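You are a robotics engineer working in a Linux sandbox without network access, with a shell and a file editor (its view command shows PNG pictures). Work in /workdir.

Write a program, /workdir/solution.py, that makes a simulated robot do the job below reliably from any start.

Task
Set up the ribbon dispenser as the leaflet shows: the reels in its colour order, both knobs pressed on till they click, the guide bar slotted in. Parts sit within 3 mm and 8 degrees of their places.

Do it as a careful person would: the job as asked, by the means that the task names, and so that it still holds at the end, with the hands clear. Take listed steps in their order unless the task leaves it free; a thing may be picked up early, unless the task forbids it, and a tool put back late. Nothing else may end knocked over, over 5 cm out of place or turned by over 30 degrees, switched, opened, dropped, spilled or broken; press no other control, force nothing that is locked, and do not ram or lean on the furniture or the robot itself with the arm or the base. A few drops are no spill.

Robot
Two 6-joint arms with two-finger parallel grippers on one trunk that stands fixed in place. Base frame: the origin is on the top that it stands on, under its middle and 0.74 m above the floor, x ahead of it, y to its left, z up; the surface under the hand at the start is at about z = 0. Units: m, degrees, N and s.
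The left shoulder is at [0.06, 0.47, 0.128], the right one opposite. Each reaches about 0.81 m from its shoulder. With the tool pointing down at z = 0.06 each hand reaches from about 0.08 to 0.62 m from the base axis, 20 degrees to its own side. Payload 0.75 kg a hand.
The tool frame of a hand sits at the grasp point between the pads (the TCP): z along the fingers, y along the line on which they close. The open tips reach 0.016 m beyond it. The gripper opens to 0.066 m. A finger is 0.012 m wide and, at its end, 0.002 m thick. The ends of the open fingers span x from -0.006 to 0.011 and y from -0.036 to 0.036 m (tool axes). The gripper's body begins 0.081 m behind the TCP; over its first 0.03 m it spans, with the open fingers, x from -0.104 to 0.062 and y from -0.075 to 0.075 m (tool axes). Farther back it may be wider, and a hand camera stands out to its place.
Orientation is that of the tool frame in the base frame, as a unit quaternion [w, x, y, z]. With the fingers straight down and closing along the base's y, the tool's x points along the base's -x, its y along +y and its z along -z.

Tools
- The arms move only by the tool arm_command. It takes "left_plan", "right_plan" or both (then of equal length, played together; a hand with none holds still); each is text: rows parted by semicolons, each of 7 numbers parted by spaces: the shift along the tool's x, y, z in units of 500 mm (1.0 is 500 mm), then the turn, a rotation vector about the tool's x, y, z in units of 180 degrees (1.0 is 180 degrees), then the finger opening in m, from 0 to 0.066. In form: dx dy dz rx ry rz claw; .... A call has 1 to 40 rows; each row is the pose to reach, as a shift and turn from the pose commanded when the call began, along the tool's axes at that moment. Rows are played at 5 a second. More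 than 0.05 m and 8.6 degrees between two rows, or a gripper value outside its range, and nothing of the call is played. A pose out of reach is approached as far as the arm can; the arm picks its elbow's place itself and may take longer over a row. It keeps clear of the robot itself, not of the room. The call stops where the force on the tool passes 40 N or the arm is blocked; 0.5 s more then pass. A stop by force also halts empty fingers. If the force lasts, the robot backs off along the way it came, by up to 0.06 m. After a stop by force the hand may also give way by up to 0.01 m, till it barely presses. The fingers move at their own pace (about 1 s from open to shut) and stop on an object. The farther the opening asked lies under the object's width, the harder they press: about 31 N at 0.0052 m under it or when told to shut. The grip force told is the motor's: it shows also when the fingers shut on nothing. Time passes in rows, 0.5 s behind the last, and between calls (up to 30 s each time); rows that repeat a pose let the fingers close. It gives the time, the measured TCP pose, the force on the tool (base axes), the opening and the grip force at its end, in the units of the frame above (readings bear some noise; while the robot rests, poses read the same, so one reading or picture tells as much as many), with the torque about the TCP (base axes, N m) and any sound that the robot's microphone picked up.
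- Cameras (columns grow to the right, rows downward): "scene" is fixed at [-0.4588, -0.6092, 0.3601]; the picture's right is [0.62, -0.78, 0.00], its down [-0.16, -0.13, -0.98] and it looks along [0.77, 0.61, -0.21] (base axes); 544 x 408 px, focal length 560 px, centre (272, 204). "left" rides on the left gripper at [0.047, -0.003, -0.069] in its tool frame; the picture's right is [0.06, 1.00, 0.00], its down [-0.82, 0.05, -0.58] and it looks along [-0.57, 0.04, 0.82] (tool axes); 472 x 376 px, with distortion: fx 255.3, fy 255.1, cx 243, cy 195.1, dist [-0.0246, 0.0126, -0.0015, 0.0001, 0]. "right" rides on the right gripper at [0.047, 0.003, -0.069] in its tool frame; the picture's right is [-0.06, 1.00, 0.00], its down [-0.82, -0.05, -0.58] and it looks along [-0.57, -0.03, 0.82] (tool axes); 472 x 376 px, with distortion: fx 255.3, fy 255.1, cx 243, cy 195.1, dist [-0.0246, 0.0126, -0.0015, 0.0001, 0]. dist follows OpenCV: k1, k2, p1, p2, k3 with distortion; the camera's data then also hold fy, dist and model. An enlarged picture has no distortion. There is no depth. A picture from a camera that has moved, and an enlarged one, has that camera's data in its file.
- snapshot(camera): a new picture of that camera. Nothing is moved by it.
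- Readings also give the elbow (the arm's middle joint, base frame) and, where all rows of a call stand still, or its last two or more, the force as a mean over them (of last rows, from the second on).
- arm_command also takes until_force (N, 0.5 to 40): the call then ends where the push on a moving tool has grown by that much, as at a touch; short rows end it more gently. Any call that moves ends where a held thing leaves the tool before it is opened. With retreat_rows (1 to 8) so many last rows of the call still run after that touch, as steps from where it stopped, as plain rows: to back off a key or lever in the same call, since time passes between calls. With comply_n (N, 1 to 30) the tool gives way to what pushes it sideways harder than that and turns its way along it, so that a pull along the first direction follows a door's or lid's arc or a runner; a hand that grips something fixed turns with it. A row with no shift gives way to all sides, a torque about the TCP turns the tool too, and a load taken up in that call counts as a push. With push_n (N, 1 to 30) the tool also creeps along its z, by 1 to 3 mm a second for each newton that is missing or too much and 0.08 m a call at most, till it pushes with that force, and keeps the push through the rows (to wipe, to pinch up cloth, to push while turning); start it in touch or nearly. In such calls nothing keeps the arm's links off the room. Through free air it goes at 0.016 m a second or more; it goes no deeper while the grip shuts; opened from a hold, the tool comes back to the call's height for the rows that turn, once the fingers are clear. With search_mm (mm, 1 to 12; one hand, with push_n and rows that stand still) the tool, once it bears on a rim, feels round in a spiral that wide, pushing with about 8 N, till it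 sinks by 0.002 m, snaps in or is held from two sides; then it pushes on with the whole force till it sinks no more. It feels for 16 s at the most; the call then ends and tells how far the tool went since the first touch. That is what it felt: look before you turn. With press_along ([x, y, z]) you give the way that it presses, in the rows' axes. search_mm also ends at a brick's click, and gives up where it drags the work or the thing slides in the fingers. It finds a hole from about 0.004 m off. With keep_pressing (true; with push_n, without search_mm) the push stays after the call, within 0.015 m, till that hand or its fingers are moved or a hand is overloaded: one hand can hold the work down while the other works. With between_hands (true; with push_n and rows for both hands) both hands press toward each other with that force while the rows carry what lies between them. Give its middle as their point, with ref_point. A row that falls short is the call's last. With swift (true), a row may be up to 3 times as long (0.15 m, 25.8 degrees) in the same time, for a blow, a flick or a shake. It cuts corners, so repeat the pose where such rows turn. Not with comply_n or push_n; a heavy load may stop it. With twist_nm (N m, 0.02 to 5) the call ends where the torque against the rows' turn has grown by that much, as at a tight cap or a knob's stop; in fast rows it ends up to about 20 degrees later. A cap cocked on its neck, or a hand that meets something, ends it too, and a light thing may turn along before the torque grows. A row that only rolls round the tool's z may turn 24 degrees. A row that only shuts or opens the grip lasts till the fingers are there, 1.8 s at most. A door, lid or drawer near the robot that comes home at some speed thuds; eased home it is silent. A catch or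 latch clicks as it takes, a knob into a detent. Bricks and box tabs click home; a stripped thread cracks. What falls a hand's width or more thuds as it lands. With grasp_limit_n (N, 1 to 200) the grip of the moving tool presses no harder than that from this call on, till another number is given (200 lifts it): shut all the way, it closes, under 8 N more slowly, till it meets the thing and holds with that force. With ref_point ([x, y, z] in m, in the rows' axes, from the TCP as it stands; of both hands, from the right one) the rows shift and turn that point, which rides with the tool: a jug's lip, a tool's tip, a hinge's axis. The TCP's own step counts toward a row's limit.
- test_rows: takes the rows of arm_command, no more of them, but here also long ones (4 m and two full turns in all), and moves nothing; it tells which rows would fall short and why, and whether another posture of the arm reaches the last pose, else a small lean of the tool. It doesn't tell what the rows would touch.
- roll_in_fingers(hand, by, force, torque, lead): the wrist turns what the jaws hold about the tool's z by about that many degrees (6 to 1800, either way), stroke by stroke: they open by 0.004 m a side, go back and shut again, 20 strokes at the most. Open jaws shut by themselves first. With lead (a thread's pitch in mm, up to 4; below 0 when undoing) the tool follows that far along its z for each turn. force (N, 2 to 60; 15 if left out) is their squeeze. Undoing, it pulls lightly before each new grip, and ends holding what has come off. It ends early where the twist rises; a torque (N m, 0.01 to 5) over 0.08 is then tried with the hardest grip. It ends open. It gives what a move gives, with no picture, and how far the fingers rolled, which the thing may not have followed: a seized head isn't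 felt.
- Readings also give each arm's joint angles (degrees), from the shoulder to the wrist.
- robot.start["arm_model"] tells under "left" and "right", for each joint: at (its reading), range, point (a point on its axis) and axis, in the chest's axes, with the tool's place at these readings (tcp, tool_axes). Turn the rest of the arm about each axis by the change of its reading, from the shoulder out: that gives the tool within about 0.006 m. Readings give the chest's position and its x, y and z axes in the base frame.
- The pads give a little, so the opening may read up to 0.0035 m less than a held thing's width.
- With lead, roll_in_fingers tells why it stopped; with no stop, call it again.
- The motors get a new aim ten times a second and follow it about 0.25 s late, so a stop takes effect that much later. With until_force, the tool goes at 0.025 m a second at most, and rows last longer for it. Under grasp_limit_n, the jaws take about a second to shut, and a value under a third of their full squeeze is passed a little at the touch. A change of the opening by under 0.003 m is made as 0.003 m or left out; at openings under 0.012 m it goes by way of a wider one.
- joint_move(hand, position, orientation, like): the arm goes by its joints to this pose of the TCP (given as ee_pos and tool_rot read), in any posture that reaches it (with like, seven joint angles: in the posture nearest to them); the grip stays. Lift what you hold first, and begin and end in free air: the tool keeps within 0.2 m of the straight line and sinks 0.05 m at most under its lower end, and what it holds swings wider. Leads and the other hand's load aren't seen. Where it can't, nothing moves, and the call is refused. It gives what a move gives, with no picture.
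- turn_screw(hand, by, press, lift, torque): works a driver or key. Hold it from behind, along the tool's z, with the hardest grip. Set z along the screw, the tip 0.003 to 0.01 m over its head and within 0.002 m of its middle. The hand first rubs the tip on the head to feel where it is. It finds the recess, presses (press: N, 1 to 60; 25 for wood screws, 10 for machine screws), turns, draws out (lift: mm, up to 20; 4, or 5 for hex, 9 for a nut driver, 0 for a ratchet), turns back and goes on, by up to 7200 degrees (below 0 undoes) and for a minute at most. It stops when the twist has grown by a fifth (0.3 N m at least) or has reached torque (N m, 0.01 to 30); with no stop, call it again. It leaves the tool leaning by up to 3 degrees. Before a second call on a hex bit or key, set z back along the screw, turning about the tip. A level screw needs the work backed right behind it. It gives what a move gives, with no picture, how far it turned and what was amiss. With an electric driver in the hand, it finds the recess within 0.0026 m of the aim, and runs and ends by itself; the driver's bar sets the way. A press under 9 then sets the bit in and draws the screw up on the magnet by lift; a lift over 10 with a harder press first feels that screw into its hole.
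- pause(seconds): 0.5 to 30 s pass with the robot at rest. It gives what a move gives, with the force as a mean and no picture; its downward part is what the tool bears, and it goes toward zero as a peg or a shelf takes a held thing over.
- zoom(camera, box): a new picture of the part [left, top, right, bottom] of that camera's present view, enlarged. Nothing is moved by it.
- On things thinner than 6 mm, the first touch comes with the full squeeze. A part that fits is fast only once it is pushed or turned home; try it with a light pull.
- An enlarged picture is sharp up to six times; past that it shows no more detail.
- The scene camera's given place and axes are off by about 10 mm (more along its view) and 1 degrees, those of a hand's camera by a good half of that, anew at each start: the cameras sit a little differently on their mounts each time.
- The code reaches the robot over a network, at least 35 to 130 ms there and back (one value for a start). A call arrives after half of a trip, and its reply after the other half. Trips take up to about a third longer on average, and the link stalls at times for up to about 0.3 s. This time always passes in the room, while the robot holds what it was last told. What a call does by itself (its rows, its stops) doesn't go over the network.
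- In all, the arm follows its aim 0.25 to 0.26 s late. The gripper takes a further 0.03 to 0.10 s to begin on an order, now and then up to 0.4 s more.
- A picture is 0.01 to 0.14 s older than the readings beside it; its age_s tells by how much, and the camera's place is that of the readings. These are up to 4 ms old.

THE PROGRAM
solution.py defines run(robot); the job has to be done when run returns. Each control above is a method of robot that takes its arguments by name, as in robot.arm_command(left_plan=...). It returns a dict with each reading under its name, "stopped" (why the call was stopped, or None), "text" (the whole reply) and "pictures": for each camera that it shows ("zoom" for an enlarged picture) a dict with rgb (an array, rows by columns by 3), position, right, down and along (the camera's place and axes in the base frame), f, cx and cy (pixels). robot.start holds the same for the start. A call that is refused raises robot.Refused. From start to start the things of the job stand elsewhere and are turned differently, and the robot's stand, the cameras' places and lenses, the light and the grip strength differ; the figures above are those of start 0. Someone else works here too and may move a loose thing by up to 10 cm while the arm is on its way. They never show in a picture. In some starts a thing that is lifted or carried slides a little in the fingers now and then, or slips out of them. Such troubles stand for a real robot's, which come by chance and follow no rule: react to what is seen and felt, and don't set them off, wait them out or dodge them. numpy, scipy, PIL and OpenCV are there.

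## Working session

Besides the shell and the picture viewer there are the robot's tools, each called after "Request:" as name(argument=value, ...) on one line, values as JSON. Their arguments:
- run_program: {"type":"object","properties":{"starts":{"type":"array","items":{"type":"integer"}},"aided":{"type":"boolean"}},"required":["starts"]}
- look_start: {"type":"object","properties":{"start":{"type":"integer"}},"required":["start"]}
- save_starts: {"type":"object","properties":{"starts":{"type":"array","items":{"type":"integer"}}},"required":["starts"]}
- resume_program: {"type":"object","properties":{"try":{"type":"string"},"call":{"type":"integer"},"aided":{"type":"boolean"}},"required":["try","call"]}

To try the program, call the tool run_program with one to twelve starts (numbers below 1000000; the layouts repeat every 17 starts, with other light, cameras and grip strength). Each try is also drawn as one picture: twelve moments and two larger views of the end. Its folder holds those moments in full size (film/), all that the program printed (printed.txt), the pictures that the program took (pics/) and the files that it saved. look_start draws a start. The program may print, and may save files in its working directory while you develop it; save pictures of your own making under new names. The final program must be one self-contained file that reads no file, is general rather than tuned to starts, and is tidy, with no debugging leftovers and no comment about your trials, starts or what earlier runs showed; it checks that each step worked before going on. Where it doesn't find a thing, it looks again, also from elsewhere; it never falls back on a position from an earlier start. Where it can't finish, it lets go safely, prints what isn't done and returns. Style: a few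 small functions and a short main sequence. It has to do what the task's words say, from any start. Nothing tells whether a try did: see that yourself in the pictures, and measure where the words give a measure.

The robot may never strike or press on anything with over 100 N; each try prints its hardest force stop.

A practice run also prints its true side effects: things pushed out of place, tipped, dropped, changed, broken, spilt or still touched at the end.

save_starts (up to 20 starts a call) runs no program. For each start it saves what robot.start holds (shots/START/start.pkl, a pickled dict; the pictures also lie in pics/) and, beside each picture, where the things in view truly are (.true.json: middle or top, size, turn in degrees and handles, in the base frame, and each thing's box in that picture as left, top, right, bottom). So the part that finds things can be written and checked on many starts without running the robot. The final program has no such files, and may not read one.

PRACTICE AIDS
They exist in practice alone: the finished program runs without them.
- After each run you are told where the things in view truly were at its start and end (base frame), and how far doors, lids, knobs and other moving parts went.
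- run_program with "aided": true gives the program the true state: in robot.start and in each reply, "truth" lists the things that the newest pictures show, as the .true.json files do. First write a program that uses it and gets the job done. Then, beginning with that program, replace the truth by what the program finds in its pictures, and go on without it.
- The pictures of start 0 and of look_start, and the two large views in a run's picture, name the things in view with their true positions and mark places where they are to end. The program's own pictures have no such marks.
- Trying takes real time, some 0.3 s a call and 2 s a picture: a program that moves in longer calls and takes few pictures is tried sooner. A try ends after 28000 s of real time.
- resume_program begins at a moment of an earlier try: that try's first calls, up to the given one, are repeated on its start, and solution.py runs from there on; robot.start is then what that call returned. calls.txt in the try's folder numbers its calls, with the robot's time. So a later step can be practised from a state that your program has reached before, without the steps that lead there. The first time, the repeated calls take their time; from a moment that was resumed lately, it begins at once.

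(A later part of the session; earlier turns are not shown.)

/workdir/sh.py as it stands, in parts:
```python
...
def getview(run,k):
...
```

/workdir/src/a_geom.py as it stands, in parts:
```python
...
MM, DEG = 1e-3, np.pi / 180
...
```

```bash
cd /workdir && cat > t36.py <<'E'
from sh import *
import sys
for s,ks in ((0,range(170,197)),(5,range(201,224)),(12,range(451,482))):
  run=(16,s); print('==',s)
  for k in ks:
    v,S=getview(run,k)
    tr=[t for t in (v.truth or []) if t['name']=='guide bar']; st=[t for t in (v.truth or []) if 'stand' in t['name'] or 'dispenser' in t['name']]
    e=[T for t,T in S if 'bar' in t.name]
    if e: print(k, (e[0][:3,3]/MM).round(1), 'pitch %.1f'%(np.arcsin(e[0][2,0])/DEG), tr and [tr[0][x] for x in ('centre','yaw','tilt','foot_top_z')], st and [st[0][x] for x in ('centre','yaw')])
E
python t36.py | cut -c1-200
```

```text
== 0
171 [ 182.5 -215.4   29.2] pitch -0.6 [[0.183, -0.219, 0.028], -95.0, 0, [0.015, 0.041]] [[0.293, 0.052, 0.051], -88.0]
172 [ 182.8 -214.6   28.9] pitch -0.5 [[0.183, -0.219, 0.028], -95.0, 0, [0.015, 0.041]] [[0.293, 0.052, 0.051], -88.0]
173 [ 181.4 -214.6   78.6] pitch -0.5 [[0.182, -0.218, 0.079], -95.0, 0, [0.065, 0.092]] [[0.293, 0.052, 0.051], -88.0]
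174 [247.4  54.5 136.6] pitch 0.5 [[0.251, 0.049, 0.136], -88.0, 0, [0.123, 0.15]] [[0.293, 0.052, 0.051], -88.0]
175 [247.   53.7  81.1] pitch -0.1 [[0.25, 0.049, 0.081], -88.0, 1, [0.067, 0.095]] [[0.293, 0.052, 0.051], -88.0]
176 [246.2  55.   69. ] pitch 0.3 [[0.249, 0.05, 0.069], -88.0, 0, [0.055, 0.082]] [[0.293, 0.052, 0.051], -88.0]
177 [246.1  55.5  61.1] pitch 0.2 [[0.249, 0.051, 0.061], -88.0, 1, [0.046, 0.076]] [[0.293, 0.052, 0.051], -88.0]
178 [246.1  55.5  61.1] pitch 0.2 [[0.249, 0.051, 0.061], -88.0, 1, [0.046, 0.076]] [[0.293, 0.052, 0.051], -88.0]
179 [246.4  55.   52.7] pitch 0.3 [[0.249, 0.051, 0.054], -88.0, 3, [0.035, 0.073]] [[0.293, 0.052, 0.051], -88.0]
180 [246.3  55.2  49.8] pitch 0.3 [[0.249, 0.051, 0.051], -88.0, 4, [0.032, 0.07]] [[0.293, 0.052, 0.051], -88.0]
181 [246.4  55.2  49.8] pitch 0.2 [[0.249, 0.051, 0.051], -88.0, 3, [0.032, 0.07]] [[0.293, 0.052, 0.051], -88.0]
182 [246.7  55.3  50.7] pitch -2.0 [[0.249, 0.051, 0.051], -88.0, 3, [0.032, 0.069]] [[0.293, 0.052, 0.051], -88.0]
183 [246.8  55.5  49.1] pitch 0.3 [[0.25, 0.051, 0.051], -88.0, 3, [0.032, 0.069]] [[0.293, 0.052, 0.051], -88.0]
184 [246.7  55.3  50.1] pitch -1.7 [[0.25, 0.051, 0.05], -88.0, 3, [0.032, 0.069]] [[0.293, 0.052, 0.051], -88.0]
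185 [246.6  55.5  48.9] pitch 0.3 [[0.25, 0.051, 0.05], -88.0, 3, [0.032, 0.069]] [[0.293, 0.052, 0.051], -88.0]
186 [246.7  55.4  48.7] pitch 0.5 [[0.25, 0.051, 0.05], -88.0, 3, [0.032, 0.069]] [[0.293, 0.052, 0.051], -88.0]
187 [246.7  55.4  48.7] pitch 0.5 [[0.25, 0.051, 0.05], -88.0, 3, [0.032, 0.069]] [[0.293, 0.052, 0.051], -88.0]
188 [246.7  55.6  48.5] pitch 0.6 [[0.25, 0.051, 0.05], -88.0, 3, [0.032, 0.068]] [[0.293, 0.052, 0.051], -88.0]
189 [246.5  56.5  51.2] pitch 1.1 [[0.25, 0.051, 0.045], -88.0, 0, [0.032, 0.058]] [[0.293, 0.053, 0.051], -88.0]
190 [246.2  48.2  52.4] pitch 9.8 [[0.25, 0.051, 0.045], -88.0, 0, [0.032, 0.058]] [[0.293, 0.053, 0.051], -88.0]
191 [246.1  47.9  50.9] pitch 9.4 [[0.25, 0.051, 0.045], -88.0, 0, [0.032, 0.058]] [[0.293, 0.052, 0.051], -88.0]
192 [246.3  49.1  45.7] pitch 1.5 [[0.25, 0.051, 0.045], -88.0, 0, [0.032, 0.058]] [[0.293, 0.052, 0.051], -88.0]
193 [245.7  53.1  46.2] pitch 1.1 [[0.249, 0.055, 0.045], -89.0, 0, [0.032, 0.059]] [[0.293, 0.056, 0.051], -89.0]
194 [244.7  54.   46.7] pitch 1.6 [[0.248, 0.056, 0.046], -89.0, 1, [0.032, 0.06]] [[0.292, 0.057, 0.051], -89.0]
195 [244.5  54.5  45.6] pitch 1.8 [[0.248, 0.056, 0.045], -89.0, 1, [0.032, 0.058]] [[0.292, 0.057, 0.051], -89.0]
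196 [244.5  54.5  45.6] pitch 1.8 [[0.248, 0.056, 0.045], -89.0, 1, [0.032, 0.058]] [[0.292, 0.057, 0.051], -89.0]
== 5
202 [ 217.5 -288.9   35.3] pitch -5.4 [[0.226, -0.288, 0.028], -92.0, 0, [0.015, 0.041]] [[0.254, -0.006, 0.051], 25.0]
203 [ 217.5 -289.5   33.8] pitch -4.2 [[0.226, -0.288, 0.028], -92.0, 0, [0.015, 0.041]] [[0.254, -0.006, 0.051], 25.0]
204 [ 217.3 -286.7   74.5] pitch 0.2 [[0.226, -0.287, 0.076], -92.0, 0, [0.063, 0.089]] [[0.254, -0.006, 0.051], 25.0]
205 [265.5 -49.1 133.5] pitch 0.2 [[0.273, -0.047, 0.136], 25.0, 1, [0.122, 0.151]] [[0.254, -0.006, 0.051], 25.0]
206 [267.5 -49.4  77.9] pitch 0.1 [[0.275, -0.047, 0.081], 25.0, 1, [0.066, 0.095]] [[0.254, -0.006, 0.051], 25.0]
207 [267.1 -48.5  64.4] pitch 0.1 [[0.275, -0.047, 0.067], 25.0, 1, [0.053, 0.081]] [[0.254, -0.006, 0.051], 25.0]
208 [265.3 -46.2  75.8] pitch -0.5 [[0.273, -0.044, 0.078], 25.0, 0, [0.065, 0.091]] [[0.254, -0.006, 0.051], 25.0]
209 [265.9 -47.7  66.4] pitch 0.0 [[0.274, -0.046, 0.069], 26.0, 1, [0.055, 0.083]] [[0.254, -0.006, 0.051], 25.0]
210 [265.5 -47.2  59.9] pitch 0.1 [[0.274, -0.045, 0.062], 25.0, 1, [0.047, 0.078]] [[0.254, -0.006, 0.051], 25.0]
211 [265.1 -47.5  56.3] pitch 0.2 [[0.273, -0.045, 0.059], 25.0, 3, [0.04, 0.078]] [[0.254, -0.006, 0.051], 25.0]
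212 [265.1 -47.5  56.3] pitch 0.2 [[0.273, -0.045, 0.059], 25.0, 3, [0.04, 0.078]] [[0.254, -0.006, 0.051], 25.0]
213 [264.5 -47.6  52.1] pitch 0.3 [[0.273, -0.045, 0.054], 25.0, 6, [0.032, 0.077]] [[0.254, -0.006, 0.051], 25.0]
214 [264.5 -47.6  52. ] pitch 0.3 [[0.273, -0.045, 0.054], 25.0, 6, [0.032, 0.077]] [[0.254, -0.006, 0.051], 25.0]
215 [265.6 -47.2  52.2] pitch 5.1 [[0.273, -0.045, 0.054], 25.0, 6, [0.032, 0.077]] [[0.254, -0.006, 0.051], 25.0]
216 [265.6 -46.8  52. ] pitch 5.1 [[0.273, -0.045, 0.054], 25.0, 6, [0.032, 0.077]] [[0.254, -0.006, 0.051], 25.0]
217 [266.2 -46.7  52.4] pitch 5.1 [[0.273, -0.045, 0.054], 25.0, 5, [0.032, 0.077]] [[0.254, -0.006, 0.051], 25.0]
218 [266.1 -46.7  52.5] pitch 5.1 [[0.273, -0.045, 0.054], 25.0, 5, [0.032, 0.077]] [[0.254, -0.006, 0.051], 25.0]
219 [266.  -46.9  52.9] pitch 5.2 [[0.273, -0.045, 0.054], 25.0, 5, [0.032, 0.077]] [[0.254, -0.006, 0.051], 25.0]
220 [265.9 -46.8  53.4] pitch 4.6 [[0.273, -0.045, 0.054], 25.0, 5, [0.032, 0.077]] [[0.254, -0.006, 0.051], 25.0]
221 [265.6 -46.9  54.1] pitch 4.5 [[0.273, -0.045, 0.054], 25.0, 5, [0.032, 0.077]] [[0.254, -0.006, 0.051], 25.0]
222 [265.1 -47.   53.8] pitch -0.2 [[0.273, -0.045, 0.054], 25.0, 5, [0.032, 0.077]] [[0.254, -0.006, 0.051], 25.0]
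== 12
452 [ 194.3 -290.9   36.5] pitch -4.5 [[0.198, -0.287, 0.028], -87.0, 0, [0.015, 0.041]] [[0.225, 0.033, 0.051], 45.0]
453 [ 194.1 -289.9   33.8] pitch -3.2 [[0.198, -0.287, 0.028], -87.0, 0, [0.015, 0.041]] [[0.225, 0.033, 0.051], 45.0]
454 [ 194.1 -289.2   80.2] pitch 0.1 [[0.197, -0.287, 0.08], -88.0, 1, [0.066, 0.093]] [[0.225, 0.033, 0.051], 45.0]
455 [253.3  -2.6 134.7] pitch 1.0 [[0.254, 0.001, 0.134], 45.0, 0, [0.12, 0.147]] [[0.225, 0.033, 0.051], 45.0]
456 [255.6  -1.4  79.8] pitch 0.2 [[0.256, 0.002, 0.076], 45.0, 1, [0.062, 0.09]] [[0.225, 0.033, 0.051], 45.0]
469 [257.5   0.5  56.7] pitch 4.5 [[0.257, 0.002, 0.055], 45.0, 6, [0.032, 0.078]] [[0.225, 0.033, 0.051], 45.0]
470 [257.5  -0.1  56.6] pitch 5.0 [[0.257, 0.002, 0.055], 45.0, 6, [0.032, 0.078]] [[0.225, 0.033, 0.051], 45.0]
471 [257.   -0.8 107.4] pitch 5.0 [[0.257, 0.002, 0.107], 45.0, 6, [0.084, 0.131]] [[0.225, 0.033, 0.051], 45.0]
472 [254.5  -1.6 135.5] pitch 0.4 [[0.254, 0.001, 0.136], 45.0, 2, [0.12, 0.151]] [[0.225, 0.033, 0.051], 45.0]
473 [256.3  -1.4  78. ] pitch 0.2 [[0.256, 0.001, 0.078], 45.0, 1, [0.063, 0.093]] [[0.225, 0.033, 0.051], 45.0]
474 [256.3  -1.1  67. ] pitch 0.3 [[0.257, 0.002, 0.067], 45.0, 1, [0.052, 0.083]] [[0.225, 0.033, 0.051], 45.0]
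475 [256.4  -1.2  60.7] pitch 0.1 [[0.256, 0.002, 0.061], 45.0, 2, [0.045, 0.077]] [[0.225, 0.033, 0.051], 45.0]
476 [256.4  -1.2  60.7] pitch 0.1 [[0.256, 0.002, 0.061], 45.0, 2, [0.045, 0.077]] [[0.225, 0.033, 0.051], 45.0]
477 [255.8  -1.5  54.1] pitch -0.0 [[0.256, 0.001, 0.054], 45.0, 5, [0.032, 0.077]] [[0.225, 0.033, 0.051], 45.0]
478 [255.8  -1.4  53.9] pitch 0.3 [[0.256, 0.001, 0.054], 45.0, 5, [0.032, 0.076]] [[0.225, 0.033, 0.051], 45.0]
479 [255.8  -1.2  53.3] pitch 0.4 [[0.256, 0.002, 0.053], 45.0, 5, [0.032, 0.075]] [[0.225, 0.033, 0.051], 45.0]
480 [256.1  -1.1  45.7] pitch -0.1 [[0.256, 0.001, 0.046], 45.0, 1, [0.032, 0.06]] [[0.225, 0.033, 0.051], 45.0]
481 [256.2  -1.6  46.1] pitch 0.2 [[0.256, 0.001, 0.045], 45.0, 0, [0.032, 0.058]] [[0.225, 0.033, 0.051], 45.0]
```

```bash
cd /workdir && python sh.py 016 5 204 209 214 218 233 161 -s 1.2 -c 3
```

```text
(no output)
```

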